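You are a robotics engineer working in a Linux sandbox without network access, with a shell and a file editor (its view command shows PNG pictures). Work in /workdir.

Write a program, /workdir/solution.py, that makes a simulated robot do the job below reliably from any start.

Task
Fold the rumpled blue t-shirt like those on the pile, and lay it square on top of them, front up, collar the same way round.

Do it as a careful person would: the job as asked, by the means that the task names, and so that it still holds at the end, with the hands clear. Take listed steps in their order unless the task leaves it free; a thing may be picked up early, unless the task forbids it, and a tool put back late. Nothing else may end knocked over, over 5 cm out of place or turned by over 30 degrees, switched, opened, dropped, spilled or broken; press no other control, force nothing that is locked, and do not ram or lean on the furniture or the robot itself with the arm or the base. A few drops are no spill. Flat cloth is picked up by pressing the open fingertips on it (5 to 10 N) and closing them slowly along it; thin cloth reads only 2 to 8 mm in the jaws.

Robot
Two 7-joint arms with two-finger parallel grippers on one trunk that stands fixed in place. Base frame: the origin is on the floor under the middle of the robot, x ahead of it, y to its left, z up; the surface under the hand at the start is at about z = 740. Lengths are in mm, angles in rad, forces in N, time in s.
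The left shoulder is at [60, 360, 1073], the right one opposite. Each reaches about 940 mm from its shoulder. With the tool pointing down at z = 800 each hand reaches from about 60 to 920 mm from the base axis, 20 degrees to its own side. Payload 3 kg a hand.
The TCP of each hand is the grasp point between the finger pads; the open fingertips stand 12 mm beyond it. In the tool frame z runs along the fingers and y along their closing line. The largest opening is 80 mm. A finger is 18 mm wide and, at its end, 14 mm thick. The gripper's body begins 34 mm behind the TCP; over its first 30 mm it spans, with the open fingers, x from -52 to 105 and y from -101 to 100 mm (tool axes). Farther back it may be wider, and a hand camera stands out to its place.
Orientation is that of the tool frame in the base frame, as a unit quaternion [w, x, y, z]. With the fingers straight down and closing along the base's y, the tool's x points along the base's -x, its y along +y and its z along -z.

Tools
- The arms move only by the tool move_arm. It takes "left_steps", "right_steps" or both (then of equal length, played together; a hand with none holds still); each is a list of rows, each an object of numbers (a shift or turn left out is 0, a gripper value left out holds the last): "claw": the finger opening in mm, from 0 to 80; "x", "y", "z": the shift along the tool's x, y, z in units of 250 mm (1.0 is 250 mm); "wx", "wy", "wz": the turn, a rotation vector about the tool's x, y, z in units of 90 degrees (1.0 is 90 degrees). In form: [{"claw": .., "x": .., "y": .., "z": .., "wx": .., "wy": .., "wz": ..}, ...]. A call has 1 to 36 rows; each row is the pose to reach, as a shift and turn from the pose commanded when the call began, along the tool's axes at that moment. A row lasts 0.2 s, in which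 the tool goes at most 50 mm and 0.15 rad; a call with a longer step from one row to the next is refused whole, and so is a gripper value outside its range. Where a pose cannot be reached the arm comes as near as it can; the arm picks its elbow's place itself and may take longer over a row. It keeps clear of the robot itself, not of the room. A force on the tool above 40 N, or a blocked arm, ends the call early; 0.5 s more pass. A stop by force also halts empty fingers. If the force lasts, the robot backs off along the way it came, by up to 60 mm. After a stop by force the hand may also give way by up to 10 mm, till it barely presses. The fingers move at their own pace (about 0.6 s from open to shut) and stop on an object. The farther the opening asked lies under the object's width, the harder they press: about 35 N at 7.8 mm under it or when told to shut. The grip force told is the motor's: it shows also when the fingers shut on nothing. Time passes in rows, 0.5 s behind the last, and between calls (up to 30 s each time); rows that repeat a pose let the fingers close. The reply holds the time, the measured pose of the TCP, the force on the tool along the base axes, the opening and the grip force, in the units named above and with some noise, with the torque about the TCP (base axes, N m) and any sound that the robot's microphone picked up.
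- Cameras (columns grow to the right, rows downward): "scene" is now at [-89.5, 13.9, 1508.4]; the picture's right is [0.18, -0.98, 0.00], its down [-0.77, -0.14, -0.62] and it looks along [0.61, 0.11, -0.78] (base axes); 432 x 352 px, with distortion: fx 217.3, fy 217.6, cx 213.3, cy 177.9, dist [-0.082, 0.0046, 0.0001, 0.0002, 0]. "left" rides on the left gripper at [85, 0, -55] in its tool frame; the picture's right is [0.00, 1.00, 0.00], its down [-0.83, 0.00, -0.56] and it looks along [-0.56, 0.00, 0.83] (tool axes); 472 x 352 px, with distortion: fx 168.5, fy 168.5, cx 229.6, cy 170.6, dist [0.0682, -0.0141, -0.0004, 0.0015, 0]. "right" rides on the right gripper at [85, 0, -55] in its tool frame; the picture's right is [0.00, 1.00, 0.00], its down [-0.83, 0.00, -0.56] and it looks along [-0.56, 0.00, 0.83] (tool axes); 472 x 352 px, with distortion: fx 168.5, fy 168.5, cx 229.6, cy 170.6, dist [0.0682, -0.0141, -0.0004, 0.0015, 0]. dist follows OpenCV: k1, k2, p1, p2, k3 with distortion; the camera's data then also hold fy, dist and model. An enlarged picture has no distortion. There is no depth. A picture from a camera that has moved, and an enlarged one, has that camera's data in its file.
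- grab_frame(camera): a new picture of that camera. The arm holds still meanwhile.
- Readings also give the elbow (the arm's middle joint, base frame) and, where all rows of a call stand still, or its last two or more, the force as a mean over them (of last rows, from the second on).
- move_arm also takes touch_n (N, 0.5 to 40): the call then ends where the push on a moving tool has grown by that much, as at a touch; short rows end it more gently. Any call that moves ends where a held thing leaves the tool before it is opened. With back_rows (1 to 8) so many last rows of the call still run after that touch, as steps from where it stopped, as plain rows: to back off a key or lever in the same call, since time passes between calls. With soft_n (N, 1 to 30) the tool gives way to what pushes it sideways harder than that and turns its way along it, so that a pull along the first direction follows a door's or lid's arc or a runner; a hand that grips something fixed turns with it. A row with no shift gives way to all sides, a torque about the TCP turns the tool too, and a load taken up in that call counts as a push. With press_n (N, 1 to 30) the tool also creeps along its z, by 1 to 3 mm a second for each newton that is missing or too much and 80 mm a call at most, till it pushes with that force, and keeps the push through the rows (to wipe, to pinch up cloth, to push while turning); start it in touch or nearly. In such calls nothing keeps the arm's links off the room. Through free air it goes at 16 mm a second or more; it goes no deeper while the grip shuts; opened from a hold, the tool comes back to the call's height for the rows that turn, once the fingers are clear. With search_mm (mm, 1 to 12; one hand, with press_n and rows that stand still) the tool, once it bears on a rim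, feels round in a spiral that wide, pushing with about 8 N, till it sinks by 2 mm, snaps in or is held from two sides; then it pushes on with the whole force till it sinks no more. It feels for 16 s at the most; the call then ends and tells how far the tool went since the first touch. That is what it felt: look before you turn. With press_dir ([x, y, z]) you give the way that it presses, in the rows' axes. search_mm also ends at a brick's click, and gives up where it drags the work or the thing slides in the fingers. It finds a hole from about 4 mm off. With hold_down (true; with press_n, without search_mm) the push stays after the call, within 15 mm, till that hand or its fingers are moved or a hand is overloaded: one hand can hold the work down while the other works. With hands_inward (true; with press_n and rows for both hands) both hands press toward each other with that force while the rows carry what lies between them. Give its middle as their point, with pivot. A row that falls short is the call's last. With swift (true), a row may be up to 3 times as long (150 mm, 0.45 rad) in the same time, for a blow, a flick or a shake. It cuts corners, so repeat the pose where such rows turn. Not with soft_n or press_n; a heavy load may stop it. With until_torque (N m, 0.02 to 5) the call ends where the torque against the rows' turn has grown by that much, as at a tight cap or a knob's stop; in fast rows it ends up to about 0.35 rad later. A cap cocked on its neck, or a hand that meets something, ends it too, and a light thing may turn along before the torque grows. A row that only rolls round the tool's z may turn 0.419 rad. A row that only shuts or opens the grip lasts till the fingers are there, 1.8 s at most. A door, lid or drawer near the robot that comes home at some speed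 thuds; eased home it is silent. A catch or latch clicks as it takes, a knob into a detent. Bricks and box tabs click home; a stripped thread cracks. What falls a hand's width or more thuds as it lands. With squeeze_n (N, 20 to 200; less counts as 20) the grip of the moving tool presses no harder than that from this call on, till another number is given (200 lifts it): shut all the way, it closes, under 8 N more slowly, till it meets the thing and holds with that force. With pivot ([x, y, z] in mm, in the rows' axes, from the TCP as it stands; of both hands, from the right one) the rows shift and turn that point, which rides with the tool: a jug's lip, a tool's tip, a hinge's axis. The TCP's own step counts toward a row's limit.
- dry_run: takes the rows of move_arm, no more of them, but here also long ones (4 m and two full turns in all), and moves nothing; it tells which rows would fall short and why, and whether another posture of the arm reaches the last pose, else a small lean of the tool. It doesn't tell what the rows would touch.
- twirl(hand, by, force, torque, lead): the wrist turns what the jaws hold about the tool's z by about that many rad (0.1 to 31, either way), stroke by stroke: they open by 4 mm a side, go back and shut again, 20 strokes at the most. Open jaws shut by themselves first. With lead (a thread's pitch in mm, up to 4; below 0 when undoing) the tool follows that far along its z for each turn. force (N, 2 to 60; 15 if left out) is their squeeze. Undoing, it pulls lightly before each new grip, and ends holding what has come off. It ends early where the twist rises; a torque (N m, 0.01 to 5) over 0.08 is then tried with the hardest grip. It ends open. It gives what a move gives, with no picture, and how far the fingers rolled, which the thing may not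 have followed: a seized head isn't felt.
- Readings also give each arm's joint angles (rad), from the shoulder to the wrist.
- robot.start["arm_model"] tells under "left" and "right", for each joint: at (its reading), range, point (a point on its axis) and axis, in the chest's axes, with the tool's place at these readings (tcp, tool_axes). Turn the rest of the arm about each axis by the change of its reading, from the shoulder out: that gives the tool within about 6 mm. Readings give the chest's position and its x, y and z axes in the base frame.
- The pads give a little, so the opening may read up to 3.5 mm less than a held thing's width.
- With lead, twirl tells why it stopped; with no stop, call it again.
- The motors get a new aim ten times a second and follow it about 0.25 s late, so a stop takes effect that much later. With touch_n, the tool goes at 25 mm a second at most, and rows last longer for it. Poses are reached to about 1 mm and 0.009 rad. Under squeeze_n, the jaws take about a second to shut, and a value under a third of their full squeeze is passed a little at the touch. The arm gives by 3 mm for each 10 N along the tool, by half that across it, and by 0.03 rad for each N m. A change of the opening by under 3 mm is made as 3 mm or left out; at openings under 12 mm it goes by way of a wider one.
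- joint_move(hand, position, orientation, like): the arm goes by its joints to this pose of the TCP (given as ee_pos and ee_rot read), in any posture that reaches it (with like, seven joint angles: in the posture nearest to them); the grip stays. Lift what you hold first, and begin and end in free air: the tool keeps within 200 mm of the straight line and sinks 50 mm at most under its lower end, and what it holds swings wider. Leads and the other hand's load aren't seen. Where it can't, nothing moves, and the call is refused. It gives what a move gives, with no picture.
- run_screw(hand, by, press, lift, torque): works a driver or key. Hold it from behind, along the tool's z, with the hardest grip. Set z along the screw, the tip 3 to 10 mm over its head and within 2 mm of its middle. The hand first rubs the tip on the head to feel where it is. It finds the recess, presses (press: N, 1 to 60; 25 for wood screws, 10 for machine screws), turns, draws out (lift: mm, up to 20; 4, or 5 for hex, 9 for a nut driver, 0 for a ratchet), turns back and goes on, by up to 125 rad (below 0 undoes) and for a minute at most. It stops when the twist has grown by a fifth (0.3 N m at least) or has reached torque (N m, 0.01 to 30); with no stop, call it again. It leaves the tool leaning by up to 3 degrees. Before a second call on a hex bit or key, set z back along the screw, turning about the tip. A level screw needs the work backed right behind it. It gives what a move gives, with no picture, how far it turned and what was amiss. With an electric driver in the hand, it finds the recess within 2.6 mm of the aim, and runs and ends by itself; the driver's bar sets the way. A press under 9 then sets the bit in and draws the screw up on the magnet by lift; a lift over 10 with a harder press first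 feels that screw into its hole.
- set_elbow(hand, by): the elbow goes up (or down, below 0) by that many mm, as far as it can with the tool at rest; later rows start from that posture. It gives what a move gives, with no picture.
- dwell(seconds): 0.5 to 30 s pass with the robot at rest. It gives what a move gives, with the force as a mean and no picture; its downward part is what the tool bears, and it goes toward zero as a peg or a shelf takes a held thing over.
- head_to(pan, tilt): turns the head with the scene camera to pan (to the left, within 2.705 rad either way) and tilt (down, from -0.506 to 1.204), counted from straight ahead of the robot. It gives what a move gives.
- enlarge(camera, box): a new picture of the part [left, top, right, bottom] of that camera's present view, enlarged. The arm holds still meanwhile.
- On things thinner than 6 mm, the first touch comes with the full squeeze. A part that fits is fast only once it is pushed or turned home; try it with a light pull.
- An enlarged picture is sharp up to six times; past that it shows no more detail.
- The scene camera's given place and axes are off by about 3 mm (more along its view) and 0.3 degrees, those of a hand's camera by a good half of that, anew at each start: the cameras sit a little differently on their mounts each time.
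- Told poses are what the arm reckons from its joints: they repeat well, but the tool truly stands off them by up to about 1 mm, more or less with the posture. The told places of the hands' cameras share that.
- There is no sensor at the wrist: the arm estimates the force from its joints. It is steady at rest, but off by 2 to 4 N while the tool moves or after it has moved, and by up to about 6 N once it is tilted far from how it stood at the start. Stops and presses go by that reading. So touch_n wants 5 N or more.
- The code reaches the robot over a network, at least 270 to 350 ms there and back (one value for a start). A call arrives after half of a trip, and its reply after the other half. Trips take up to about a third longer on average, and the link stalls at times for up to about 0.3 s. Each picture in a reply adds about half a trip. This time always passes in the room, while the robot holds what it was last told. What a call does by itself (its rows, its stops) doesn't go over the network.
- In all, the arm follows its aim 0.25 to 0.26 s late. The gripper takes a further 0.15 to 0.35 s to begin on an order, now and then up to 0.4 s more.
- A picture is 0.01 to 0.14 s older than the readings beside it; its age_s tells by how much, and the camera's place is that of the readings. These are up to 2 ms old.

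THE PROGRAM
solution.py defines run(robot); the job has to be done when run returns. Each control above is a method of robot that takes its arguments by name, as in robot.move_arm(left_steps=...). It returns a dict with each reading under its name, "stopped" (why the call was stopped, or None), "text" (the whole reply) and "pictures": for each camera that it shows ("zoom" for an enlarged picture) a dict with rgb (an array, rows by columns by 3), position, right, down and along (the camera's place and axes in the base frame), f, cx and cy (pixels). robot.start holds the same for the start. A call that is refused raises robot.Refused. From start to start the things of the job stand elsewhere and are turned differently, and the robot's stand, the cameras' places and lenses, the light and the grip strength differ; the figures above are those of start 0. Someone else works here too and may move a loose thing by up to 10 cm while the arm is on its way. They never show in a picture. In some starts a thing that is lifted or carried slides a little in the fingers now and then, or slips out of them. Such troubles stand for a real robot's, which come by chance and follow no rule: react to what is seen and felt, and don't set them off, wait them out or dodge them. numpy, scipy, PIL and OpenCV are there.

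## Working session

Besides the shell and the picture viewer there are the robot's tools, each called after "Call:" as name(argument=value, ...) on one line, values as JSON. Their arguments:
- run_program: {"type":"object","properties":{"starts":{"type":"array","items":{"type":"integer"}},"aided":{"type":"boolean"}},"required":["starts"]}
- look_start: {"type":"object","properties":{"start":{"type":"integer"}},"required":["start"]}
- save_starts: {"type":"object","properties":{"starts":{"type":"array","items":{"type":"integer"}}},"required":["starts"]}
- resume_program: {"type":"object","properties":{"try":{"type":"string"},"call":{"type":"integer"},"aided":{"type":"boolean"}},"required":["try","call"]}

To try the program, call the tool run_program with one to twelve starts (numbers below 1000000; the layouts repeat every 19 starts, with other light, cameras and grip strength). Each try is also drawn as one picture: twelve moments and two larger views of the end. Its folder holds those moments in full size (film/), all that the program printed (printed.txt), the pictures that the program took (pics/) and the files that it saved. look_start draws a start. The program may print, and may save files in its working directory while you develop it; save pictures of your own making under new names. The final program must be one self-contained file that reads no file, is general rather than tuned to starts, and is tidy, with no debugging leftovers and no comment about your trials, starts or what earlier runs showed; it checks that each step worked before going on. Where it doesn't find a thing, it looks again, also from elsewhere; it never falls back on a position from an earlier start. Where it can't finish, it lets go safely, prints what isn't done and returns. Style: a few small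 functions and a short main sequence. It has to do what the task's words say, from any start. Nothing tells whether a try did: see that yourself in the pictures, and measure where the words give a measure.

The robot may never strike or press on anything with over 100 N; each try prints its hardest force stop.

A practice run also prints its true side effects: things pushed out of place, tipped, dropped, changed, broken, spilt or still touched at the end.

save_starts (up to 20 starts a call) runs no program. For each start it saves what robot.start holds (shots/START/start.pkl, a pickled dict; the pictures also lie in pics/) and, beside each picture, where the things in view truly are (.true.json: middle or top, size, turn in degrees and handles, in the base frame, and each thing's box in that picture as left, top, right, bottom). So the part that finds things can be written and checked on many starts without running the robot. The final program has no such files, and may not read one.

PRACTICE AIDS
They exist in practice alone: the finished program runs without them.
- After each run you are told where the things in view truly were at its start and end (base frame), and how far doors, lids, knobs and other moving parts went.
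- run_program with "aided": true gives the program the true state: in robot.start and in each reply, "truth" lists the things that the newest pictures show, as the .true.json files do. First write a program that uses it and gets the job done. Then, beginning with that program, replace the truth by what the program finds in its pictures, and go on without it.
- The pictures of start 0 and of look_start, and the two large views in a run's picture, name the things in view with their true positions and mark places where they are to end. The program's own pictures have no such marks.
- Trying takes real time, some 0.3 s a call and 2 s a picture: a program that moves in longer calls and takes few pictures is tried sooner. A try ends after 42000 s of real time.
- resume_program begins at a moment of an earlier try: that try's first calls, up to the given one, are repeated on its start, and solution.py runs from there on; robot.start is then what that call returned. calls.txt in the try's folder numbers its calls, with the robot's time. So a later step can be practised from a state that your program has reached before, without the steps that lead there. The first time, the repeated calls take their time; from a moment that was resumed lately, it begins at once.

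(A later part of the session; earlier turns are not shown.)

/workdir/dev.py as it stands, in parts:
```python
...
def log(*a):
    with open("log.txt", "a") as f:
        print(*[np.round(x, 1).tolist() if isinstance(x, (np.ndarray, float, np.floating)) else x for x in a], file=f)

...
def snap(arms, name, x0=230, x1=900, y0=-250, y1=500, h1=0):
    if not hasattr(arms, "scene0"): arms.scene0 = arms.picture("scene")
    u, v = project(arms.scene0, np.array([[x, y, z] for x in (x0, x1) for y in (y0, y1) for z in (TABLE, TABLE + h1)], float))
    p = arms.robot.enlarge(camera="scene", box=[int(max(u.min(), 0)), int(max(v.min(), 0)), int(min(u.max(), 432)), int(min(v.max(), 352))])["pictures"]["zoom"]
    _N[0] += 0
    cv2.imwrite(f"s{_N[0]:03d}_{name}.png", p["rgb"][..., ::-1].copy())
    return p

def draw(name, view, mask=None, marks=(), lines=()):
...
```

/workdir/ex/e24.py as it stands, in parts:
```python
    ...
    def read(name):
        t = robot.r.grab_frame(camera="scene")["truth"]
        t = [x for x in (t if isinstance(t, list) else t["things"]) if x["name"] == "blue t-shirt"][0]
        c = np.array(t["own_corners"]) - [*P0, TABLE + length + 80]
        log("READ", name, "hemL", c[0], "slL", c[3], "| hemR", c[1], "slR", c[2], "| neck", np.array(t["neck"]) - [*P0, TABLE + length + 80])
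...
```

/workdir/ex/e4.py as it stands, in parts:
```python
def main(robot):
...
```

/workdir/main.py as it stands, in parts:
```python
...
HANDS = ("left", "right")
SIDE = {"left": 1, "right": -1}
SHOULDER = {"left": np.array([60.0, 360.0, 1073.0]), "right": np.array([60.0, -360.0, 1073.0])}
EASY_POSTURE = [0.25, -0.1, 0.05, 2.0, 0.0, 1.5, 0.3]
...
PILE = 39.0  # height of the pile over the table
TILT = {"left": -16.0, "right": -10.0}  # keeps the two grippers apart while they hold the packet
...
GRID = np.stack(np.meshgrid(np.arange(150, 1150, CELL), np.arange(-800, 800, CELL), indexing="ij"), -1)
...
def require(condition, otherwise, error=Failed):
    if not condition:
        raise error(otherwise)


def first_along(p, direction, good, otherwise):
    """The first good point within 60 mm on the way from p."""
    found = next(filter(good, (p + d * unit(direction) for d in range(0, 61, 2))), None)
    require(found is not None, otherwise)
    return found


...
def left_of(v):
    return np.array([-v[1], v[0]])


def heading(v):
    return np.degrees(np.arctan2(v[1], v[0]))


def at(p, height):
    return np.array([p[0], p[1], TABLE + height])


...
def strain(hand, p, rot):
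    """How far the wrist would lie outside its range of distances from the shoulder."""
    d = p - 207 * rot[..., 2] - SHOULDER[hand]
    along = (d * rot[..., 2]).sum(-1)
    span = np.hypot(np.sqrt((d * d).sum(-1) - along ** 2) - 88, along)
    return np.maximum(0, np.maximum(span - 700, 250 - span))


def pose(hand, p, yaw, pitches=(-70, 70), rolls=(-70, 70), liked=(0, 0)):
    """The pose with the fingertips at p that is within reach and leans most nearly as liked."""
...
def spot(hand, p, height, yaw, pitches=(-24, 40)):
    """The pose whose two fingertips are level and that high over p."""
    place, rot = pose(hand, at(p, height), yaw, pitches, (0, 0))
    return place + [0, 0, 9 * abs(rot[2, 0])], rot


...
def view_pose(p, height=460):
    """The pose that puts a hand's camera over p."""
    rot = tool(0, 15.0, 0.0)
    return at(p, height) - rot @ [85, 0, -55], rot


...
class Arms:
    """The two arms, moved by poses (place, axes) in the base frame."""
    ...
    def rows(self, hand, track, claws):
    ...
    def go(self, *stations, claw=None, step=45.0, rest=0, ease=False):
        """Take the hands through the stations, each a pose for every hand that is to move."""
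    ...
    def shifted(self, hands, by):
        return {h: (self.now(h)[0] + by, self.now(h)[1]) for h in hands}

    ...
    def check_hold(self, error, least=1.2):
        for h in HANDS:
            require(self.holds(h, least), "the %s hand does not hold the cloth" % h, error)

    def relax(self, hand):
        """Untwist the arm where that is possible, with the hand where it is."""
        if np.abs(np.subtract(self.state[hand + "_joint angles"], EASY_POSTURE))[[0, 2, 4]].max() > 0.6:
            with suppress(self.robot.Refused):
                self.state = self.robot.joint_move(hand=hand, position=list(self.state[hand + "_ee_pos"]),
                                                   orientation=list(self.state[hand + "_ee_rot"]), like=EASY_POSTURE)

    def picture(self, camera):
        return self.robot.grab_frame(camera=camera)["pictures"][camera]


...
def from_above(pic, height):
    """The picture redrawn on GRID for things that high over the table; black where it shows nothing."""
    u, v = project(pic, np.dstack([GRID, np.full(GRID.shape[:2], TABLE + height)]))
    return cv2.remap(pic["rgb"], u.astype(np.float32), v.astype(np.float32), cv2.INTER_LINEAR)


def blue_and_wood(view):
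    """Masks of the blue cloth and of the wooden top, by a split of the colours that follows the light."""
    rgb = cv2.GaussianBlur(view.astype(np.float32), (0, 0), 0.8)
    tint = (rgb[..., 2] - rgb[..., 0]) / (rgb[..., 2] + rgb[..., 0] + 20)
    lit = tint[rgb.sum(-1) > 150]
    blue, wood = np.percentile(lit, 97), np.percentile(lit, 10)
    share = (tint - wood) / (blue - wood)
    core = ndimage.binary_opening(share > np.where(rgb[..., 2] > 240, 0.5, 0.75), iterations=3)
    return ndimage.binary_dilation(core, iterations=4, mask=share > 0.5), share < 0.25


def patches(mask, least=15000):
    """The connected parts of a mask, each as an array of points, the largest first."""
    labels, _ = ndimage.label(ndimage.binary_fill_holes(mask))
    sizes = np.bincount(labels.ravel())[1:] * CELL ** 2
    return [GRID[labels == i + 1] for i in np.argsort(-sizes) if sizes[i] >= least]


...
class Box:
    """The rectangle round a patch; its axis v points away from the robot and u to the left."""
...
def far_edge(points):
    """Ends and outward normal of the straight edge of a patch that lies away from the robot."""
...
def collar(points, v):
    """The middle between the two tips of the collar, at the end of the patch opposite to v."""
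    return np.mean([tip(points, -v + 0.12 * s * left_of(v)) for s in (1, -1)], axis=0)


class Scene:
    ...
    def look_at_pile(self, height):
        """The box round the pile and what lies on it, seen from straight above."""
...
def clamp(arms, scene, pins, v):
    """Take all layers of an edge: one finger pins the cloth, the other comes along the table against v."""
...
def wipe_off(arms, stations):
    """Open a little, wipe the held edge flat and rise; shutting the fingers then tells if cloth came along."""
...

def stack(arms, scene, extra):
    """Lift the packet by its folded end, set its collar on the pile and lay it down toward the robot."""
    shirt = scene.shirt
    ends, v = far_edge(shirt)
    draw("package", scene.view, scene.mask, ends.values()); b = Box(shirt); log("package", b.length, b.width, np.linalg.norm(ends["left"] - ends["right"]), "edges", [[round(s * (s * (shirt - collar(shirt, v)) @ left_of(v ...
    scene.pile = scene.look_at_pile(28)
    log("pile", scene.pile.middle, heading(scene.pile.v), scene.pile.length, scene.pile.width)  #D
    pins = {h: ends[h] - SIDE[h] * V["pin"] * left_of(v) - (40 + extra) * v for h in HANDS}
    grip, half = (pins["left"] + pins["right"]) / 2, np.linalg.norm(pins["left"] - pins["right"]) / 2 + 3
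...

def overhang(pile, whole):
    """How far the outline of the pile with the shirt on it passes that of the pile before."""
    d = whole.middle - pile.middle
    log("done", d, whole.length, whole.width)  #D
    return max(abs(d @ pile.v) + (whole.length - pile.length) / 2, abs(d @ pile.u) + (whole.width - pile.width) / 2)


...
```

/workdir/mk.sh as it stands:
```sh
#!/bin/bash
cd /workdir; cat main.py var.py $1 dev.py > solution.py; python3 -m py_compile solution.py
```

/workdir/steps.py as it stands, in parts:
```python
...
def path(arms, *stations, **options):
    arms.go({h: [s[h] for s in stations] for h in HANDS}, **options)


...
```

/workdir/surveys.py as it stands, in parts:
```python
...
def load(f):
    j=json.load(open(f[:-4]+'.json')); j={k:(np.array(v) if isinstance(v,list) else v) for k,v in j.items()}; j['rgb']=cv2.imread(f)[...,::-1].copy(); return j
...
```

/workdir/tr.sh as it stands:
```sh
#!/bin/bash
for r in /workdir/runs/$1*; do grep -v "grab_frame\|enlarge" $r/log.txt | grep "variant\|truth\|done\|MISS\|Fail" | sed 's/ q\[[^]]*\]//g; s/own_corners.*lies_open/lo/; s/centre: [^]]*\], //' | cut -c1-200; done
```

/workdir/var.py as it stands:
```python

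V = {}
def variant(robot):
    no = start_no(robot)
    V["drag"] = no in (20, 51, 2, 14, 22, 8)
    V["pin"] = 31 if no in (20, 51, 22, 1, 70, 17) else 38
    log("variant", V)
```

```bash
cd /workdir; grep -B6 -A8 "blocked" runs/041_start17/log.txt | sed 's/own_corners.*lies_open/lo/' | cut -c1-420; cat > tmp/unseen.py <<'E'
import sys; sys.path.insert(0,'/workdir')
exec(open('/workdir/main.py').read())
for hand,s in (("left",-1),("right",1)):
  p=np.array([400.,-150 if s<0 else 400])
  for kind in (ducked, lambda h,p,z,y: spot(h,p,z,y,(-24,-20))):
    P,R=kind(hand,p,110,s*50)
    pic=dict(rgb=np.full((352,472,3),200,np.uint8),position=P+R@[85,0,-55],right=R[:,1],down=R@[-0.83,0,-0.56],along=R@[-0.56,0,0.83],f=168.5,cx=229.6,cy=170.6,dist=[0.068,-0.014,0,0,0])
    seen=from_above(pic,8).any(-1); near=np.linalg.norm(GRID-p,axis=-1)<90
    print(hand,(near&~seen).sum()*4, (near&~seen&((GRID-p)[...,1]*-s>0)).sum()*4)
E
python3 tmp/unseen.py
```

```text
#63 move_arm t=135.1/1314 l[631,-362,1150] F-2.8 o6.3 q[0.9,1.0,0.0,0.9,-0.5,0.1,-0.2] r[638,-593,1158] F-0.2 o5.9 q[-0.0,0.1,-0.5,1.8,0.4,1.0,-2.2]
   truth {centre: [638, -483, 1001], corners: [[597, -583, 947], [650, -621, 1129], [668, -361, 1068], [595, -350, 838]], top_z: 1174, lo: 07, neck: [667, -486, 799]}
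   truth {centre: [632, -483, 1001], corners: [[581, -577, 929], [649, -621, 1129], [666, -361, 1067], [586, -346, 840]], top_z: 1174, lo: 07, neck: [648, -485, 798]}
#66 move_arm t=141.6/1439 l[335,-374,814] F0.0 o6.1 q[1.0,1.0,0.3,1.4,-0.3,0.6,-0.2] r[338,-598,814] F1.5 o5.9 q[-0.2,0.1,-0.5,2.7,0.5,0.4,-2.7]
#67 move_arm t=143.4/1479 l[334,-374,813] F0.1 o24.1 q[1.0,1.0,0.3,1.3,-0.3,0.6,-0.2] r[338,-598,814] F0.1 o23.8 q[-0.2,0.1,-0.5,2.7,0.5,0.4,-2.7]
#68 move_arm t=145.4/1522 l[284,-373,812] F-1.6 o24.1 q[1.0,0.9,0.3,1.5,-0.3,0.5,-0.2] r[287,-599,812] F-0.2 o23.9 q[-0.3,0.1,-0.5,2.8,0.4,0.4,-2.8]
#69 move_arm t=146.9/1549 l[281,-374,852] F-1.1 o24.1 q[1.0,0.9,0.3,1.5,-0.3,0.6,-0.2] r[289,-598,850] F0.1 o23.8 q[-0.3,-0.1,-0.6,2.9,0.1,0.5,-2.6] stops so far: 1 | stopped in row 2 (left hand): the arm was blocked (arm near the other arm); the commanded pose is now the measured one
#70 move_arm t=148.4/1552 l[283,-374,850] F0.2 o0.0 q[1.0,0.9,0.3,1.5,-0.3,0.6,-0.2] r[290,-599,849] F0.1 o0.0 q[-0.3,-0.1,-0.6,2.9,0.1,0.5,-2.6] stops so far: 1
#71 move_arm t=151.7/1554 l[463,-369,1091] F0.0 o50.0 q[0.8,0.8,0.4,0.9,-0.2,1.0,-0.4] r[467,-596,1091] F-0.7 o49.6 q[-0.2,-0.2,-0.4,2.2,0.1,1.2,-2.2] stops so far: 1
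#72 move_arm t=156.3/1557 l[517,250,1126] F0.9 o50.0 q[0.2,-0.1,0.0,2.0,0.1,1.5,0.2] r[538,-484,1125] F0.2 o49.6 q[-0.1,-0.0,-0.1,1.9,-0.1,1.5,-0.2] stops so far: 1
#73 move_arm t=157.6/1557 l[517,250,1126] F-0.4 o50.0 q[0.2,-0.1,0.0,2.0,0.1,1.5,0.2] r[518,-486,1124] F-1.1 o49.6 q[-0.2,-0.1,-0.1,2.0,-0.1,1.5,-0.2] stops so far: 1
   truth {centre: [429, -488, 795], corners: [[295, -351, 800], [274, -608, 812], [600, -607, 796], [578, -361, 783]], top_z: 826, lo: 0.27, neck: [621, -501, 781]}
done [-15.8, -0.0] 379.7 294.4
#75 move_arm t=161.7/1577 l[517,250,1125] F0.0 o50.0 q[0.2,-0.1,0.0,2.0,0.1,1.5,0.2] r[353,-488,850] F0.1 o32.7 q[-0.2,-0.1,-0.2,2.9,-0.2,0.5,-0.3] stops so far: 1
#76 move_arm t=163.9/1596 l[517,250,1125] F0.6 o50.0 q[0.2,-0.1,0.0,2.0,0.1,1.5,0.2] r[353,-399,849] F-0.4 o32.7 q[-0.1,-0.2,-0.0,2.9,-0.1,0.6,-0.1] stops so far: 1
left 3888 3848
left 700 700
right 3888 3848
right 700 700
```

View /workdir/tmp/relief.png

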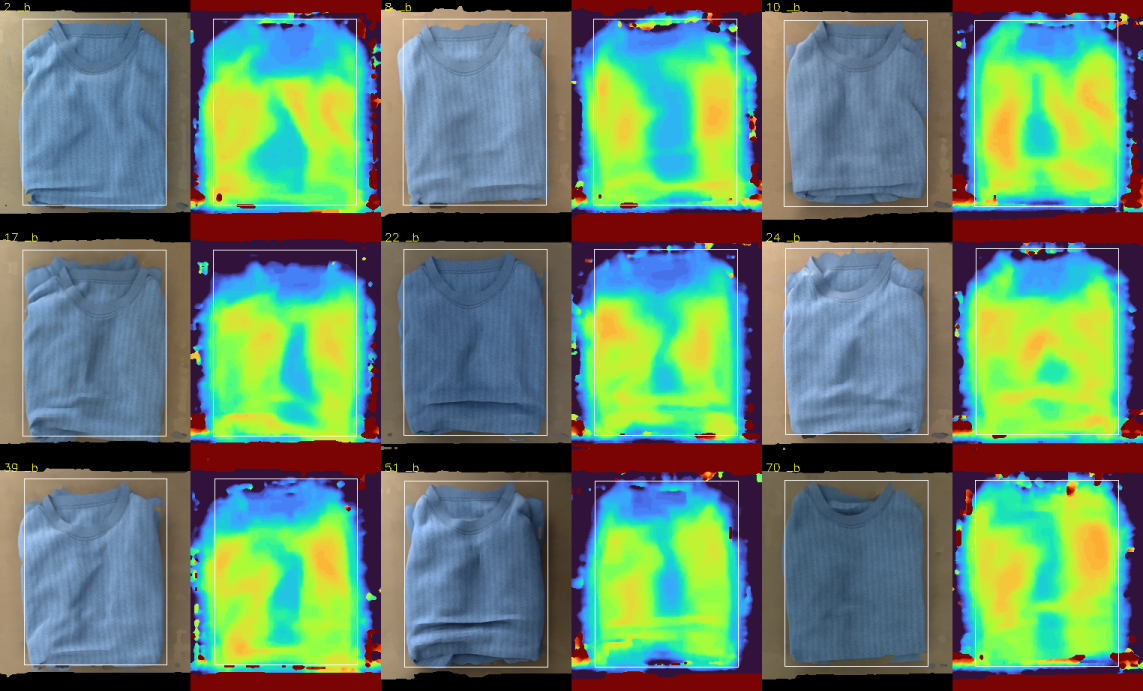

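```bash
cd /workdir; python3 - <<'E'
s=open('main.py').read()
s=s.replace('mask=share > 0.5), share < 0.25','mask=share > 0.5), (share < 0.25) & view.any(-1)')
i=s.index('def stack('); j=s.index('def overhang(')
new='''def packet_held(half, p, height, v, lean=0, rolls=(-70, 70)):
    """Both hands on the packet's folded end, half its span to either side of p and facing v."""
    return {h: pose(h, at(p + SIDE[h] * half * left_of(v), height), heading(v) - SIDE[h] * 90,
                    (-70, TILT[h]), rolls, (TILT[h], SIDE[h] * lean)) for h in HANDS}


def lift_packet(arms, held, grip, v, length):
    """Raise the packet, then trail its collar end toward the robot, which takes the curl out of it."""
    rise = (-15, 70, -20), (-110, 250, -10), (-70, length + 70, 0), (30, length + 60, 10), (30, length + 10, 20)
    arms.go(*[held(grip + x * v, z, v, lean) for x, z, lean in rise], step=42, ease=True)
    arms.go(*[held(grip + x * v, length + z, v, 20) for x, z in ((-60, -50), (-140, -50), (-160, 90))], step=35)
    arms.check_hold(Failed)


def lay_down(arms, held, far, near, v, hang):
    """Bring the hanging packet over the pile's far edge, lay it down toward the near one and let go."""
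    arms.go(held(far - 70 * v, hang + 48, v, 20), held(far, hang + 20, v, 20), step=42, rest=1, ease=True)
    arms.check_hold(Failed)
    snap(arms, "hover", far[0] - 100, far[0] + 60, far[1] - 200, far[1] + 200, 400)  #D
    shares = (0.05, 0.05), (0.19, 0.17), (0.5, 0.455), (0.715, 0.67), (0.875, 0.895), (0.935, 0.99), (1, 1)
    path = [(far + (near - far) * x, hang - (hang - PILE - 22) * z) for x, z in shares]
    arms.go(*[held(p, z, v, 20) for p, z in path[:3]], *[held(p, z, v, 0, (0, 0)) for p, z in path[3:]], step=25)
    arms.check_hold(Failed)
    wipe_off(arms, [held(near - x * v, PILE + z, v, 0, (0, 0)) for x, z in ((0, 22), (6, 21), (50, 21), (50, 75))])
    arms.go(held(near + 50 * v, PILE + 150, v), held(near + 130 * v, 340, v), claw=50)


def stack(arms, scene, extra):
    """Take the packet by its folded end and turn it over onto the pile."""
    shirt = scene.shirt
    ends, v = far_edge(shirt)
    draw("package", scene.view, scene.mask, ends.values()); b = Box(shirt); log("package", b.length, b.width, np.linalg.norm(ends["left"] - ends["right"]), "edges", [[round(s * (s * (shirt - collar(shirt, v)) @ left_of(v))[abs((shirt - collar(shirt, v)) @ v - a) < 4].max()) for a in (70, 130, 200, 270, 330)] for s in (1, -1)])  #D
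    pile = scene.pile = scene.look_at_pile(28)
    log("pile", scene.pile.middle, heading(scene.pile.v), scene.pile.length, scene.pile.width)  #D
    pins = {h: ends[h] - SIDE[h] * 37 * left_of(v) - (40 + extra) * v for h in HANDS}
    grip = (pins["left"] + pins["right"]) / 2
    held = partial(packet_held, np.linalg.norm(pins["left"] - grip) + 3)
    length = (grip - collar(shirt, v)) @ v
    hang = PILE + length + 20

    def reached(p):
        return strain("left", *held(p, hang, pile.v)["left"]) < 16

    far, near = pile.middle + 174 * pile.v - pile.u, pile.middle - 133 * pile.v + pile.u
    far = first_along(far, SHOULDER["left"][:2] - far, reached, "the pile is out of reach")
    clamp(arms, scene, pins, v)
    log("length", length, "skew", (collar(shirt, v) - grip) @ left_of(v), "far", far - pile.middle)  #D
    lift_packet(arms, held, grip, v, length)
    lay_down(arms, held, far, near, pile.v, hang)
    arms.go({"left": view_pose(np.array([450, 250])), "right": view_pose(pile.middle)})
    require(overhang(pile, scene.look_at_pile(45)) < 60, "the shirt did not come to lie on the pile")


'''
s=s[:i]+new+s[j:]
open('main.py','w').write(s)
open('var.py','w').write('''
V = {}
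def variant(robot):
    log("variant", V)
''')
E
cat > ex/e34.py <<'E'

def run(robot):
    arms = Arms(robot)
    v = np.array([np.cos(0.017), np.sin(0.017)])
    for half, mid in ((113, (469, -485)), (100, (469, -485)), (100, (459, -495)), (100, (469, -435))):
        arms.go({h: view_pose(np.array([450, 70 + SIDE[h] * 200])) for h in HANDS}, claw=24)
        for h in HANDS: arms.relax(h)
        held = partial(packet_held, half); mid = np.array(mid, float); grip = np.array([620., 65]); length = 335; hang = PILE + length + 20
        arms.go(held(grip, 120, v, -10))
        rise = (-15, 100, -20), (-110, 250, -10), (-70, length + 70, 0), (30, length + 60, 10), (30, length + 10, 20)
        arms.go(*[held(grip + x * v, z, v, lean) for x, z, lean in rise], step=42, ease=True)
        arms.go(*[held(grip + x * v, length + z, v, 20) for x, z in ((-60, -50), (-140, -50), (-160, 90))], step=35)
        far, near = mid + 174 * v, mid - 133 * v
        arms.go(held(far - 70 * v, hang + 48, v, 20), held(far, hang + 20, v, 20), step=42, rest=1, ease=True)
        shares = (0.05, 0.05), (0.19, 0.17), (0.5, 0.455), (0.715, 0.67), (0.875, 0.895), (0.935, 0.99), (1, 1)
        path = [(far + (near - far) * x, hang - (hang - PILE - 22) * z) for x, z in shares]
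        try:
            arms.go(*[held(p, z, v, 20) for p, z in path[:3]], *[held(p, z, v, 0, (0, 0)) for p, z in path[3:]], step=25)
            arms.go(*[held(near - x * v, PILE + z, v, 0, (0, 0)) for x, z in ((6, 21), (50, 21))], step=12)
        except Failed as e: log("FAILED", e)
        log("CASE", half, mid, arms.state["left_elbow"], arms.state["right_elbow"])
        for name, dh, dx, lean in (("up", 0, 0, 0), ("back", 0, -1, 0), ("apart", 0.4, 0, 0), ("lean-", 0, 0, -0.2), ("lean+", 0, 0, 0.2)):
            tr = [packet_held(half + dh * k, near - (50 - dx * k) * v, PILE + 21 + (k if not dx else 0), v, lean * k, (0, 0) if not lean else (-70, 70)) for k in range(10, 151, 10)]
            t = robot.r.dry_run(**{h + "_steps": arms.rows(h, [s[h] for s in tr], [None] * 36) for h in HANDS})["text"]
            log("  ", name, t[:260].replace("\n", " | "))
        try: arms.go(held(near - 50 * v, PILE + 75, v, 0, (0, 0)))
        except Failed as e: log("FAILED", e)
        try: arms.go(held(near + 50 * v, PILE + 150, v), held(near + 130 * v, 340, v), claw=50)
        except Failed as e: log("FAILED", e)
        arms.go({"left": view_pose(np.array([450, 250])), "right": view_pose(mid)})
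E
./mk.sh ex/e34.py
```

```text
(no output)
```

Call:
run_program(starts=[17], aided=true)

```text
start 17: the program ran to its end; ended at 166 s after 61 calls; force stops 0; side effects: none; picture: runs/042_start17/film.png
truly, at the start (base frame, mm): blue t-shirt middle [561.0, -9.0, 751.0], its own corners (two of the hem, then the upper outer ends) [[301.0, 205.0, 742.0], [333.0, -235.0, 741.0], [716.0, -258.0, 762.0], [690.0, 232.0, 741.0]], the middle of its top edge [720.0, -13.0, 742.0], 55% lying open; folded blue t-shirt middle [474.0, -484.0, 769.0], turned -89.0 degrees; folded blue t-shirt middle [491.0, -479.0, 749.0], turned -91.0 degrees
truly, at the end (base frame, mm): blue t-shirt middle [561.0, -9.0, 751.0], its own corners (two of the hem, then the upper outer ends) [[301.0, 205.0, 742.0], [333.0, -235.0, 741.0], [716.0, -258.0, 762.0], [690.0, 232.0, 741.0]], the middle of its top edge [720.0, -13.0, 742.0], 55% lying open; folded blue t-shirt middle [474.0, -484.0, 769.0], turned -89.0 degrees; folded blue t-shirt middle [491.0, -479.0, 749.0], turned -91.0 degrees
```

```bash
cd /workdir; grep -v "^#" runs/042_start17/log.txt | cut -c1-260; grep "stopped" runs/042_start17/log.txt | cut -c1-330
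```

```text
CASE 113 [469.0, -485.0] [224.0, 101.9, 1188.9] [144.9, -423.1, 1382.0]
   up every row is in reach
   back left hand would fall short: row 4, 5, 6, 7, 8, 9, 10, 11, 12, 13, 14, 15 (row 4: the arm would meet the robot's body; short by 10.0 mm and 0.0 rad; no clear posture reaches the last pose from here)
   apart every row is in reach
   lean- every row is in reach
   lean+ every row is in reach
CASE 100 [469.0, -485.0] [243.9, 105.0, 1161.9] [141.8, -419.0, 1383.9]
   up every row is in reach
   back left hand would fall short: row 4, 5, 6, 7, 8, 9, 10, 11, 12, 13, 14, 15 (row 4: the arm would meet the robot's body; short by 9.0 mm and 0.0 rad; no clear posture reaches the last pose from here)
   apart every row is in reach
   lean- every row is in reach
   lean+ left hand would fall short: row 10, 11 (row 10: the arm would meet the other arm; short by 9.0 mm and 0.035 rad; no clear posture reaches the last pose from here; it does with the tool turned by [-0.157, 0.157, -0.14] rad about the base axes)
CASE 100 [459.0, -495.0] [235.1, 97.9, 1157.9] [139.0, -421.9, 1384.0]
   up every row is in reach
   back left hand would fall short: row 3, 4, 5, 6, 7, 8, 9, 10, 11, 12, 13, 14, 15 (row 3: the arm would meet the robot's body; short by 8.0 mm and 0.0 rad; no clear posture reaches the last pose from here)
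   apart every row is in reach
   lean- every row is in reach
   lean+ every row is in reach
CASE 100 [469.0, -435.0] [106.0, 73.1, 1222.1] [138.1, -410.1, 1385.9]
   up left hand would fall short: row 1 (row 1: the arm would meet the other arm; short by 14.0 mm and 0.0 rad; another posture of the arm reaches the last pose)
   back left hand would fall short: row 1 (row 1: the arm would meet the other arm; short by 22.0 mm and 0.0 rad; no clear posture reaches the last pose from here)
   apart left hand would fall short: row 1 (row 1: the arm would meet the other arm; short by 14.0 mm and 0.0 rad; another posture of the arm reaches the last pose)
   lean- every row is in reach
   lean+ left hand would fall short: row 1, 2 (row 1: the arm would meet the other arm; short by 15.0 mm and 0.035 rad; no clear posture reaches the last pose from here; it does with the tool turned by [-0.227, -0.017, -0.122] rad about the base axes)
FAILED a hand fell 45 mm short of its place
#38 move_arm t=153.8/112 l[302,-335,812] F-1.8 o24.1 q[-1.6,-0.8,2.8,1.6,0.6,0.5,-0.7] r[306,-540,811] F-1.5 o23.9 q[-0.1,0.0,-0.6,2.9,0.5,0.5,-2.7] stops so far: 1 | stopped in row 5 (left hand): the arm was blocked (arm near the other arm); the commanded pose is now the measured one
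```

```bash
cd /workdir; grep "^#" runs/042_start17/log.txt | sed 's/ F[-0-9.]* o[0-9.]*//g; s/move_arm//' | cut -c1-150 | sed -n '1,8p;30,40p'; for s in 2 8 22 51 17 39; do echo == $s; grep -A12 "^length" runs/041_start$s/log.txt | grep "^#.*move" | sed 's/ F[-0-9.]* o[0-9.]*//g; s/move_arm//' | cut -c1-150 | head -5; done
```

```text
#1  t=2.5/2 l[518,269,1125] q[0.2,-0.1,-0.1,2.0,0.0,1.5,0.2] r[518,-131,1125] q[0.2,0.0,0.2,1.9,0.1,1.5,0.4]
#2  t=6.7/5 l[621,182,871] q[0.1,0.4,0.1,2.0,0.4,0.8,-1.6] r[624,-48,872] q[0.1,0.6,0.4,1.8,0.0,0.9,-1.2]
#3  t=11.8/9 l[643,182,1096] q[0.1,-0.0,0.1,2.2,0.3,0.6,-1.5] r[646,-49,1096] q[0.1,0.2,0.4,1.9,-0.1,0.7,-1.0]
#4  t=15.8/12 l[455,177,1175] q[0.2,-0.6,0.2,2.5,0.3,0.8,-1.4] r[459,-52,1175] q[0.2,-0.4,0.4,2.3,0.1,0.8,-1.0]
#5  t=21.3/15 l[635,-360,1158] q[0.8,1.0,0.2,0.8,-0.8,0.1,-0.1] r[639,-598,1166] q[0.1,0.1,-0.6,1.8,0.4,1.1,-2.2]
#6  t=27.2/20 l[334,-372,813] q[0.8,1.0,0.5,1.3,-0.5,0.6,-0.1] r[337,-603,814] q[-0.1,0.2,-0.6,2.7,0.5,0.4,-2.7]
#7  t=29.2/21 l[284,-371,811] q[0.9,1.0,0.5,1.4,-0.5,0.6,-0.0] r[288,-603,813] q[-0.2,0.1,-0.6,2.8,0.4,0.4,-2.8]
#8  t=32.7/24 l[284,-372,865] q[0.8,0.9,0.5,1.5,-0.5,0.6,-0.0] r[288,-603,866] q[-0.2,-0.2,-0.7,2.8,0.0,0.6,-2.5]
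#30  t=119.4/87 l[451,-390,1092] q[0.7,0.9,0.7,0.9,-0.6,1.0,-0.3] r[457,-596,1092] q[-0.1,-0.2,-0.5,2.2,0.0,1.2,-2.1]
#31  t=124.0/90 l[519,249,1122] q[-0.3,-0.1,0.5,2.0,0.1,1.5,0.2] r[526,-496,1124] q[-0.1,-0.1,-0.2,2.0,-0.1,1.5,-0.2]
#32  t=126.9/92 l[518,270,1125] q[-0.3,-0.1,0.5,2.0,0.1,1.5,0.1] r[519,-129,1124] q[0.2,0.0,0.2,1.9,0.1,1.5,0.4]
#33  t=131.1/95 l[620,171,870] q[-0.3,0.6,0.6,2.0,-0.0,0.8,-1.3] r[623,-37,873] q[0.1,0.6,0.4,1.7,0.0,0.9,-1.1]
#34  t=136.3/98 l[644,168,1096] q[-0.5,0.0,0.8,2.1,0.3,0.6,-1.4] r[648,-36,1096] q[0.1,0.2,0.4,1.9,-0.1,0.7,-1.0]
#35  t=140.4/102 l[454,165,1175] q[-0.3,-0.8,0.6,2.5,0.7,1.0,-1.6] r[459,-40,1176] q[0.3,-0.4,0.4,2.3,0.1,0.8,-1.0]
#36  t=145.3/105 l[636,-326,1161] q[-1.8,-1.0,2.2,0.9,0.9,0.6,-1.0] r[639,-534,1164] q[0.1,-0.0,-0.5,1.9,0.3,1.0,-2.1]
#37  t=150.9/110 l[334,-336,812] q[-1.4,-1.0,2.5,1.5,1.0,0.7,-0.9] r[337,-538,814] q[-0.0,0.1,-0.5,2.8,0.5,0.4,-2.6]
#38  t=153.8/112 l[302,-335,812] q[-1.6,-0.8,2.8,1.6,0.6,0.5,-0.7] r[306,-540,811] q[-0.1,0.0,-0.6,2.9,0.5,0.5,-2.7] stops so far: 1 | stopped in row 
#39  t=159.2/116 l[300,-335,823] q[-1.6,-0.8,2.8,1.6,0.6,0.5,-0.7] r[296,-542,838] q[0.3,-0.2,-1.1,2.9,0.0,0.5,-2.4] stops so far: 1
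#40  t=161.9/117 l[464,-331,1092] q[-1.7,-0.9,2.4,1.0,0.7,1.3,-0.8] r[469,-537,1092] q[0.3,-0.4,-0.7,2.3,-0.1,1.2,-1.9] stops so far: 1
== 2
#62  t=127.6/1234 l[760,224,1100] q[-0.2,0.3,0.4,1.7,0.1,0.7,-1.5] r[765,3,1100] q[0.2,0.6,0.3,1.3,-0.2,0.9,-1.0]
#63  t=130.9/1294 l[569,220,1178] q[-0.2,-0.3,0.4,2.3,0.4,0.8,-1.6] r[574,-3,1179] q[0.2,-0.0,0.4,1.9,-0.1,0.8,-1.0]
#64  t=135.7/1376 l[727,-266,1165] q[0.5,0.9,0.4,0.9,-0.7,0.3,-0.4] r[736,-493,1171] q[-0.1,0.2,-0.2,1.6,0.3,1.0,-2.0]
#67  t=142.0/1502 l[433,-274,814] q[0.5,0.9,0.6,1.6,-0.5,0.5,-0.3] r[436,-497,814] q[-0.2,0.2,-0.1,2.7,0.5,0.4,-2.4]
#68  t=143.7/1540 l[433,-275,813] q[0.5,0.9,0.6,1.6,-0.5,0.5,-0.3] r[436,-497,814] q[-0.2,0.2,-0.1,2.6,0.5,0.4,-2.4]
== 8
#76  t=172.3/1689 l[628,199,1086] q[0.3,-0.1,-0.0,2.2,0.3,0.6,-1.5] r[632,-19,1086] q[0.8,0.2,-0.3,1.9,0.0,0.7,-1.1]
#77  t=175.6/1753 l[440,200,1166] q[0.3,-0.7,0.1,2.6,0.2,0.8,-1.4] r[440,-20,1165] q[0.9,-0.4,-0.2,2.3,-0.2,0.8,-0.7]
#78  t=180.6/1843 l[631,-271,1157] q[0.6,0.8,0.4,0.9,-0.5,0.9,-0.5] r[636,-490,1154] q[1.1,-0.3,-1.3,2.0,-0.1,0.9,-1.8]
#81  t=187.0/1982 l[333,-276,812] q[0.7,0.8,0.4,1.8,-0.5,0.4,-0.1] r[337,-496,814] q[1.0,-0.3,-1.8,2.9,-0.3,0.4,-2.0]
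#82  t=188.7/2022 l[332,-276,812] q[0.7,0.8,0.4,1.8,-0.5,0.4,-0.1] r[337,-496,813] q[1.0,-0.3,-1.8,2.9,-0.3,0.4,-2.0]
== 22
#61  t=137.7/1380 l[664,160,1100] q[0.2,0.1,0.1,2.0,0.3,0.6,-1.5] r[659,-57,1099] q[0.3,0.2,0.2,1.9,-0.1,0.7,-1.0]
#62  t=141.1/1430 l[474,166,1179] q[0.2,-0.6,0.2,2.5,0.3,0.8,-1.4] r[468,-53,1180] q[0.4,-0.4,0.2,2.3,0.0,0.8,-0.9]
#63  t=146.5/1516 l[628,-366,1162] q[0.8,1.0,0.1,0.8,-0.7,0.1,-0.1] r[636,-589,1172] q[0.3,0.1,-0.8,1.8,0.4,1.1,-2.2]
#66  t=153.4/1654 l[332,-374,814] q[0.9,1.0,0.5,1.3,-0.5,0.6,-0.1] r[335,-594,815] q[0.1,0.2,-0.8,2.7,0.6,0.5,-2.8]
#67  t=155.1/1696 l[332,-374,813] q[0.9,1.0,0.5,1.3,-0.5,0.6,-0.1] r[335,-594,814] q[0.1,0.2,-0.7,2.7,0.6,0.5,-2.8]
== 51
#61  t=138.9/1448 l[701,176,1095] q[0.1,0.2,0.2,1.9,0.3,0.7,-1.5] r[698,-46,1097] q[0.2,0.3,0.2,1.7,-0.1,0.7,-1.0]
#62  t=142.2/1507 l[510,179,1175] q[0.1,-0.5,0.2,2.4,0.3,0.8,-1.4] r[508,-44,1176] q[0.3,-0.3,0.3,2.2,0.0,0.8,-1.0]
#63  t=147.3/1598 l[676,-348,1160] q[0.7,1.2,0.3,0.5,-0.6,0.2,-0.4] r[680,-580,1165] q[0.1,0.2,-0.5,1.7,0.5,1.1,-2.2]
#66  t=153.7/1728 l[388,-374,813] q[0.8,1.1,0.5,1.2,-0.5,0.7,-0.2] r[392,-596,813] q[-0.0,0.2,-0.5,2.6,0.6,0.5,-2.7]
#67  t=160.2/1883 l[387,-375,813] q[0.8,1.1,0.5,1.2,-0.5,0.7,-0.2] r[392,-596,812] q[-0.0,0.2,-0.5,2.6,0.6,0.5,-2.7]
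== 17
#61  t=129.4/1218 l[520,117,1176] q[0.1,-0.2,0.2,2.1,0.3,1.2,-1.3] r[519,-108,1178] q[0.3,-0.2,0.1,2.0,0.2,1.2,-1.2]
#62  t=132.9/1276 l[563,-366,1182] q[0.8,0.8,0.3,0.9,-0.3,0.6,-0.5] r[568,-594,1184] q[-0.0,-0.1,-0.5,1.9,0.2,1.3,-2.1]
#63  t=135.1/1314 l[631,-362,1150] q[0.9,1.0,0.0,0.9,-0.5,0.1,-0.2] r[638,-593,1158] q[-0.0,0.1,-0.5,1.8,0.4,1.0,-2.2]
#66  t=141.6/1439 l[335,-374,814] q[1.0,1.0,0.3,1.4,-0.3,0.6,-0.2] r[338,-598,814] q[-0.2,0.1,-0.5,2.7,0.5,0.4,-2.7]
#67  t=143.4/1479 l[334,-374,813] q[1.0,1.0,0.3,1.3,-0.3,0.6,-0.2] r[338,-598,814] q[-0.2,0.1,-0.5,2.7,0.5,0.4,-2.7]
== 39
#61  t=139.1/1354 l[523,208,1178] q[0.1,-0.3,0.1,2.1,0.3,1.3,-1.5] r[517,8,1177] q[0.3,0.0,0.3,1.8,0.1,1.2,-0.9]
#62  t=142.1/1401 l[563,-229,1182] q[0.6,0.6,0.4,1.1,-0.2,1.2,-0.6] r[567,-430,1186] q[0.0,-0.3,-0.2,2.1,0.2,1.2,-1.8]
#63  t=144.0/1433 l[632,-227,1159] q[0.6,0.7,0.3,1.0,-0.3,1.0,-0.6] r[635,-425,1158] q[0.1,-0.1,-0.2,2.1,0.3,0.9,-1.9]
#66  t=150.6/1564 l[331,-234,813] q[0.8,0.7,0.3,2.0,-0.3,0.3,-0.3] r[337,-437,811] q[0.0,0.1,-0.5,2.8,0.9,0.7,-2.8]
#67  t=152.4/1614 l[330,-234,812] q[0.8,0.7,0.3,2.0,-0.3,0.3,-0.3] r[336,-439,812] q[0.0,0.1,-0.5,2.8,0.8,0.7,-2.8]
```

```bash
cd /workdir; python3 - <<'E'
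import sys,pickle,glob
exec(open('/workdir/main.py').read())
for f in sorted(glob.glob('shots/*/start.pkl'),key=lambda f:int(f.split('/')[1]))[:19]:
    st=pickle.load(open(f,'rb')); b,w=blue_and_wood(from_above(st['pictures']['scene'],0))
    t=patches(ndimage.binary_opening(w,iterations=4))[0]
    print(f.split('/')[1], t[:,0].min(), np.percentile([t[t[:,1]==y,0].max() for y in np.unique(t[:,1]) if -100<y<300],[50,90]), t[:,1].min(), t[:,1].max(), end=' | ')
E
```

```text
0 298.0 [1032. 1036.] -800.0 594.0 | 1 252.0 [982. 984.] -684.0 646.0 | 2 314.0 [1090. 1094.] -800.0 604.0 | 3 252.0 [980. 984.] -800.0 496.0 | 4 246.0 [972. 978.] -800.0 548.0 | 5 252.0 [980. 984.] -800.0 552.0 | 6 256.0 [1000.  1002.4] -800.0 598.0 | 7 254.0 [986. 988.] -800.0 550.0 | 8 254.0 [986. 988.] -800.0 602.0 | 9 250.0 [986. 988.] -800.0 606.0 | 10 338.0 [1074. 1076.] -800.0 604.0 | 11 258.0 [1006. 1008.] -590.0 500.0 | 12 252.0 [980. 982.] -800.0 492.0 | 13 298.0 [1024. 1030.] -800.0 492.0 | 14 256.0 [992. 994.] -734.0 642.0 | 15 300.0 [1032. 1034.] -800.0 550.0 | 16 250.0 [978. 980.] -800.0 538.0 | 17 166.0 [312. 794.] -800.0 498.0 | 18 254.0 [990. 992.] -800.0 548.0 | 
```

```bash
cd /workdir; grep -h "^overview" runs/0[34]*_start*/log.txt | awk -F'[][ ,]+' '{printf "%s:%d ", $2, $NF-$5+224}'; echo; python3 - <<'E'
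s=open('main.py').read()
i=s.index('def lift_packet('); j=s.index('def lay_down(')
s=s[:i]+'''def lift_packet(arms, held, grip, v, length):
    """Raise the packet, then trail its collar end toward the robot, which takes the curl out of it."""
    def hanging(x, lift):
        return held(np.array([x, grip[1]]), length + lift, v, 20)

    rise = [held(grip - x * v, z, v, lean) for x, z, lean in ((15, 70, -20), (110, 250, -10), (70, length + 70, 0))]
    arms.go(*rise, hanging(750, 60), hanging(750, 10), step=42, ease=True)
    arms.go(hanging(660, -50), hanging(590, -50), hanging(580, 90), step=35)
    arms.check_hold(Failed)


'''+s[j:]
s=s.replace('''    wipe_off(arms, [held(near - x * v, PILE + z, v, 0, (0, 0)) for x, z in ((0, 22), (6, 21), (50, 21), (50, 75))])
''','''    wipe = [held(near - x * v, PILE + z, v, 0, (0, 0)) for x, z in ((0, 22), (6, 21), (50, 21))]
    wipe_off(arms, wipe + [held(near - 50 * v, PILE + 75, v, -10)])
''')
open('main.py','w').write(s)
E
cat > ex/e34.py <<'E'

def run(robot):
    arms = Arms(robot)
    arms.check_hold = lambda *a: None
    global snap
    snap = lambda *a: None
    v = np.array([np.cos(0.017), np.sin(0.017)])
    for half, mid, twist in ((108, (469, -485), 0), (100, (469, -435), 0), (100, (469, -435), 1), (100, (469, -335), 1), (108, (469, -385), -1), (108, (569, -385), 1), (104, (519, -485), 1), (104, (469, -485), -1)):
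        lane = max(mid[1] + 480, 70)
        arms.go({h: view_pose(np.array([mid[0] - 20, lane + SIDE[h] * 200])) for h in HANDS}, claw=24)
        for h in HANDS:
            arms.state = robot.joint_move(hand=h, position=list(arms.state[h + "_ee_pos"]), orientation=list(arms.state[h + "_ee_rot"]), like=np.add(EASY_POSTURE, np.array([-0.55, 0, 0.55, 0, 0, 0, 0]) * twist).tolist())
        held = partial(packet_held, half); mid = np.array(mid, float); grip = np.array([mid[0] + 150, lane]); length = 335; hang = PILE + length + 20
        log("CASE", half, mid, twist)
        try:
            arms.go(held(grip, 120, v, -10))
            lift_packet(arms, held, grip, v, length)
            far, near = mid + 174 * v, mid - 133 * v
            far = first_along(far, SHOULDER["left"][:2] - far, lambda p: strain("left", *held(p, hang, v)["left"]) < 16, "x")
            lay_down(arms, held, far, near, v, hang)
        except Failed as e: log("FAILED", e)
        arms.go({"left": view_pose(np.array([450, 250])), "right": view_pose(mid)})
E
./mk.sh ex/e34.py
```

```text
None:-13 None:-8 None:-14 None:-4 None:-6 None:-11 None:-10 None:-19 None:-6 None:-9 None:-6 None:-13 None:-9 None:-11 None:-11 None:-19 None:-8 None:-12 None:-7 None:-10 None:-14 None:-8 None:-9 None:-6 None:-9 None:-14 None:-11 None:-11 None:-19 None:-8 None:-12 None:-7 None:-10 None:-14 None:-8 None:-9 
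```

Call:
run_program(starts=[17], aided=true)

```text
start 17: the program ran to its end; ended at 352 s after 112 calls; force stops 0; side effects: none; picture: runs/043_start17/film.png
truly, at the start (base frame, mm): blue t-shirt middle [561.0, -9.0, 751.0], its own corners (two of the hem, then the upper outer ends) [[301.0, 205.0, 742.0], [333.0, -235.0, 741.0], [716.0, -258.0, 762.0], [690.0, 232.0, 741.0]], the middle of its top edge [720.0, -13.0, 742.0], 55% lying open; folded blue t-shirt middle [474.0, -484.0, 769.0], turned -89.0 degrees; folded blue t-shirt middle [491.0, -479.0, 749.0], turned -91.0 degrees
truly, at the end (base frame, mm): blue t-shirt middle [561.0, -9.0, 751.0], its own corners (two of the hem, then the upper outer ends) [[301.0, 205.0, 742.0], [333.0, -235.0, 741.0], [716.0, -258.0, 762.0], [690.0, 232.0, 741.0]], the middle of its top edge [720.0, -13.0, 742.0], 55% lying open; folded blue t-shirt middle [474.0, -484.0, 769.0], turned -89.0 degrees; folded blue t-shirt middle [491.0, -479.0, 749.0], turned -91.0 degrees
```

```bash
cd /workdir; python3 - <<'E'
import re
L=open('/workdir/runs/043_start17/log.txt').read().split('\n'); k=0
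for l in L:
    if l.startswith(('CASE','FAILED','Trace')): print(l); k=0
    elif l.startswith('#'):
        k+=1
        if k in (3,4,7) or 'stopped' in l: print('  ',re.sub(r' F[-0-9.]* o[0-9.]*|move_arm|t=\S*','',l)[:220])
E
```

```text
   #3 joint_move  l[517,269,1125] q[0.2,-0.1,-0.1,2.0,0.0,1.5,0.2] r[517,-131,1125] q[0.2,0.0,0.2,1.9,0.1,1.5,0.4]
CASE 108 [469.0, -485.0] 0
   #6   l[574,181,1176] q[0.1,-0.3,0.2,2.2,0.3,0.8,-1.4] r[577,-40,1176] q[0.2,-0.1,0.3,2.0,-0.0,0.8,-1.0]
   #7   l[633,-366,1157] q[0.8,1.0,0.1,0.8,-0.8,0.1,-0.1] r[643,-592,1162] q[-0.0,0.1,-0.4,1.8,0.4,1.0,-2.2]
   #10   l[284,-377,812] q[0.9,1.0,0.4,1.4,-0.4,0.6,-0.1] r[288,-599,812] q[-0.3,0.1,-0.5,2.8,0.4,0.4,-2.8]
CASE 100 [469.0, -435.0] 0
   #20   l[574,173,1176] q[0.1,-0.3,0.2,2.2,0.3,0.8,-1.4] r[578,-33,1177] q[0.1,-0.1,0.5,2.0,-0.0,0.8,-1.0]
   #21   l[634,-326,1164] q[0.7,0.8,0.3,0.9,-0.5,0.6,-0.4] r[642,-534,1164] q[-0.1,-0.0,-0.2,1.9,0.4,1.0,-2.1]
   #24   l[285,-334,812] q[0.9,0.9,0.4,1.6,-0.4,0.5,-0.1] r[288,-541,812] q[-0.3,0.0,-0.4,2.9,0.5,0.5,-2.8]
CASE 100 [469.0, -435.0] 1
   #34   l[574,173,1177] q[-0.4,-0.4,0.7,2.2,0.5,0.8,-1.6] r[578,-32,1175] q[-0.1,-0.1,0.7,2.0,0.0,0.8,-1.0]
   #35   l[635,-326,1163] q[0.6,0.9,0.6,0.9,-0.9,0.6,-0.3] r[642,-535,1162] q[-0.3,-0.0,-0.0,1.9,0.4,1.0,-2.1]
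   #38   l[285,-335,812] q[0.7,1.0,0.7,1.6,-0.8,0.6,0.1] r[288,-542,811] q[-0.6,0.0,-0.1,2.9,0.5,0.5,-2.8]
CASE 100 [469.0, -335.0] 1
   #48   l[574,247,1176] q[-0.5,-0.4,0.6,2.3,0.6,0.9,-1.7] r[577,43,1177] q[-0.2,0.1,0.9,1.8,-0.2,0.9,-0.8]
   #49   l[636,-228,1164] q[0.4,0.8,0.8,0.9,-0.7,1.2,-0.5] r[643,-434,1163] q[-0.5,-0.1,0.3,2.0,0.3,0.9,-1.9]
   #52   l[285,-235,812] q[0.4,0.8,0.7,2.0,-0.9,0.4,0.2] r[287,-446,809] q[-0.6,0.1,-0.0,2.9,0.8,0.9,-3.0]
CASE 108 [469.0, -385.0] -1
   #62   l[574,207,1176] q[0.5,-0.3,-0.3,2.3,0.1,0.8,-1.4] r[577,-14,1176] q[0.7,-0.0,-0.1,2.0,-0.1,0.8,-1.0]
   #63   l[635,-270,1167] q[0.8,0.7,0.0,0.9,-0.1,0.9,-0.7] r[640,-493,1166] q[0.7,-0.1,-0.9,2.0,0.2,0.9,-2.0]
   #66   l[284,-277,811] q[1.1,0.7,0.2,1.9,0.0,0.3,-0.4] r[287,-502,810] q[0.5,0.1,-1.2,2.9,0.7,0.7,-2.9]
CASE 108 [569.0, -385.0] 1
   #76   l[575,205,1175] q[-0.4,-0.3,0.6,2.2,0.5,0.9,-1.6] r[578,-16,1176] q[0.1,-0.0,0.5,2.0,-0.0,0.8,-1.0]
   #77   l[732,-267,1159] q[0.5,1.0,0.4,0.9,-0.9,0.2,-0.3] r[741,-492,1166] q[-0.3,0.2,0.0,1.6,0.3,1.0,-2.0]
   #80   l[383,-277,812] q[0.5,0.9,0.6,1.7,-0.7,0.5,-0.1] r[388,-498,812] q[-0.4,0.1,0.0,2.8,0.5,0.4,-2.4]
CASE 104 [519.0, -485.0] 1
   #90   l[574,176,1174] q[-0.6,-0.4,0.8,2.2,0.6,0.9,-1.6] r[577,-36,1175] q[-0.2,-0.1,0.7,2.0,0.1,0.8,-1.1]
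   #91   l[668,-352,1158] q[-2.0,-1.3,2.4,0.5,1.0,0.2,-1.0] r[676,-570,1166] q[-0.4,0.1,0.0,1.7,0.3,1.0,-2.1]
   #94   l[356,-381,812] q[-1.7,-1.1,2.8,1.2,0.6,0.7,-0.7] r[349,-594,812] q[-0.7,0.1,-0.0,2.7,0.3,0.4,-2.6]
CASE 104 [469.0, -485.0] -1
   #104   l[574,177,1176] q[0.5,-0.3,-0.2,2.2,0.1,0.8,-1.3] r[577,-36,1176] q[-0.2,-0.1,0.7,2.0,0.0,0.8,-1.1]
   #105   l[632,-370,1157] q[0.9,1.0,-0.1,0.8,-0.3,0.0,-0.3] r[640,-588,1167] q[-0.4,0.1,-0.1,1.8,0.4,1.0,-2.2]
   #108   l[285,-381,812] q[1.1,0.9,0.2,1.4,-0.1,0.5,-0.3] r[288,-594,812] q[-0.6,0.1,-0.2,2.8,0.4,0.4,-2.7]
```

```bash
cd /workdir; python3 - <<'E'
s=open('main.py').read()
s=s.replace('''    arms.go(held(far - 70 * v, hang + 48, v, 20), held(far, hang + 20, v, 20), step=42, rest=1, ease=True)
''','''    arms.go(arms.shifted(HANDS, [100, 0, 0]), held(far - 70 * v, hang + 48, v, 20), held(far, hang + 20, v, 20),
            step=42, rest=1, ease=True)
''')
open('main.py','w').write(s)
E
./mk.sh
```

```text
(no output)
```

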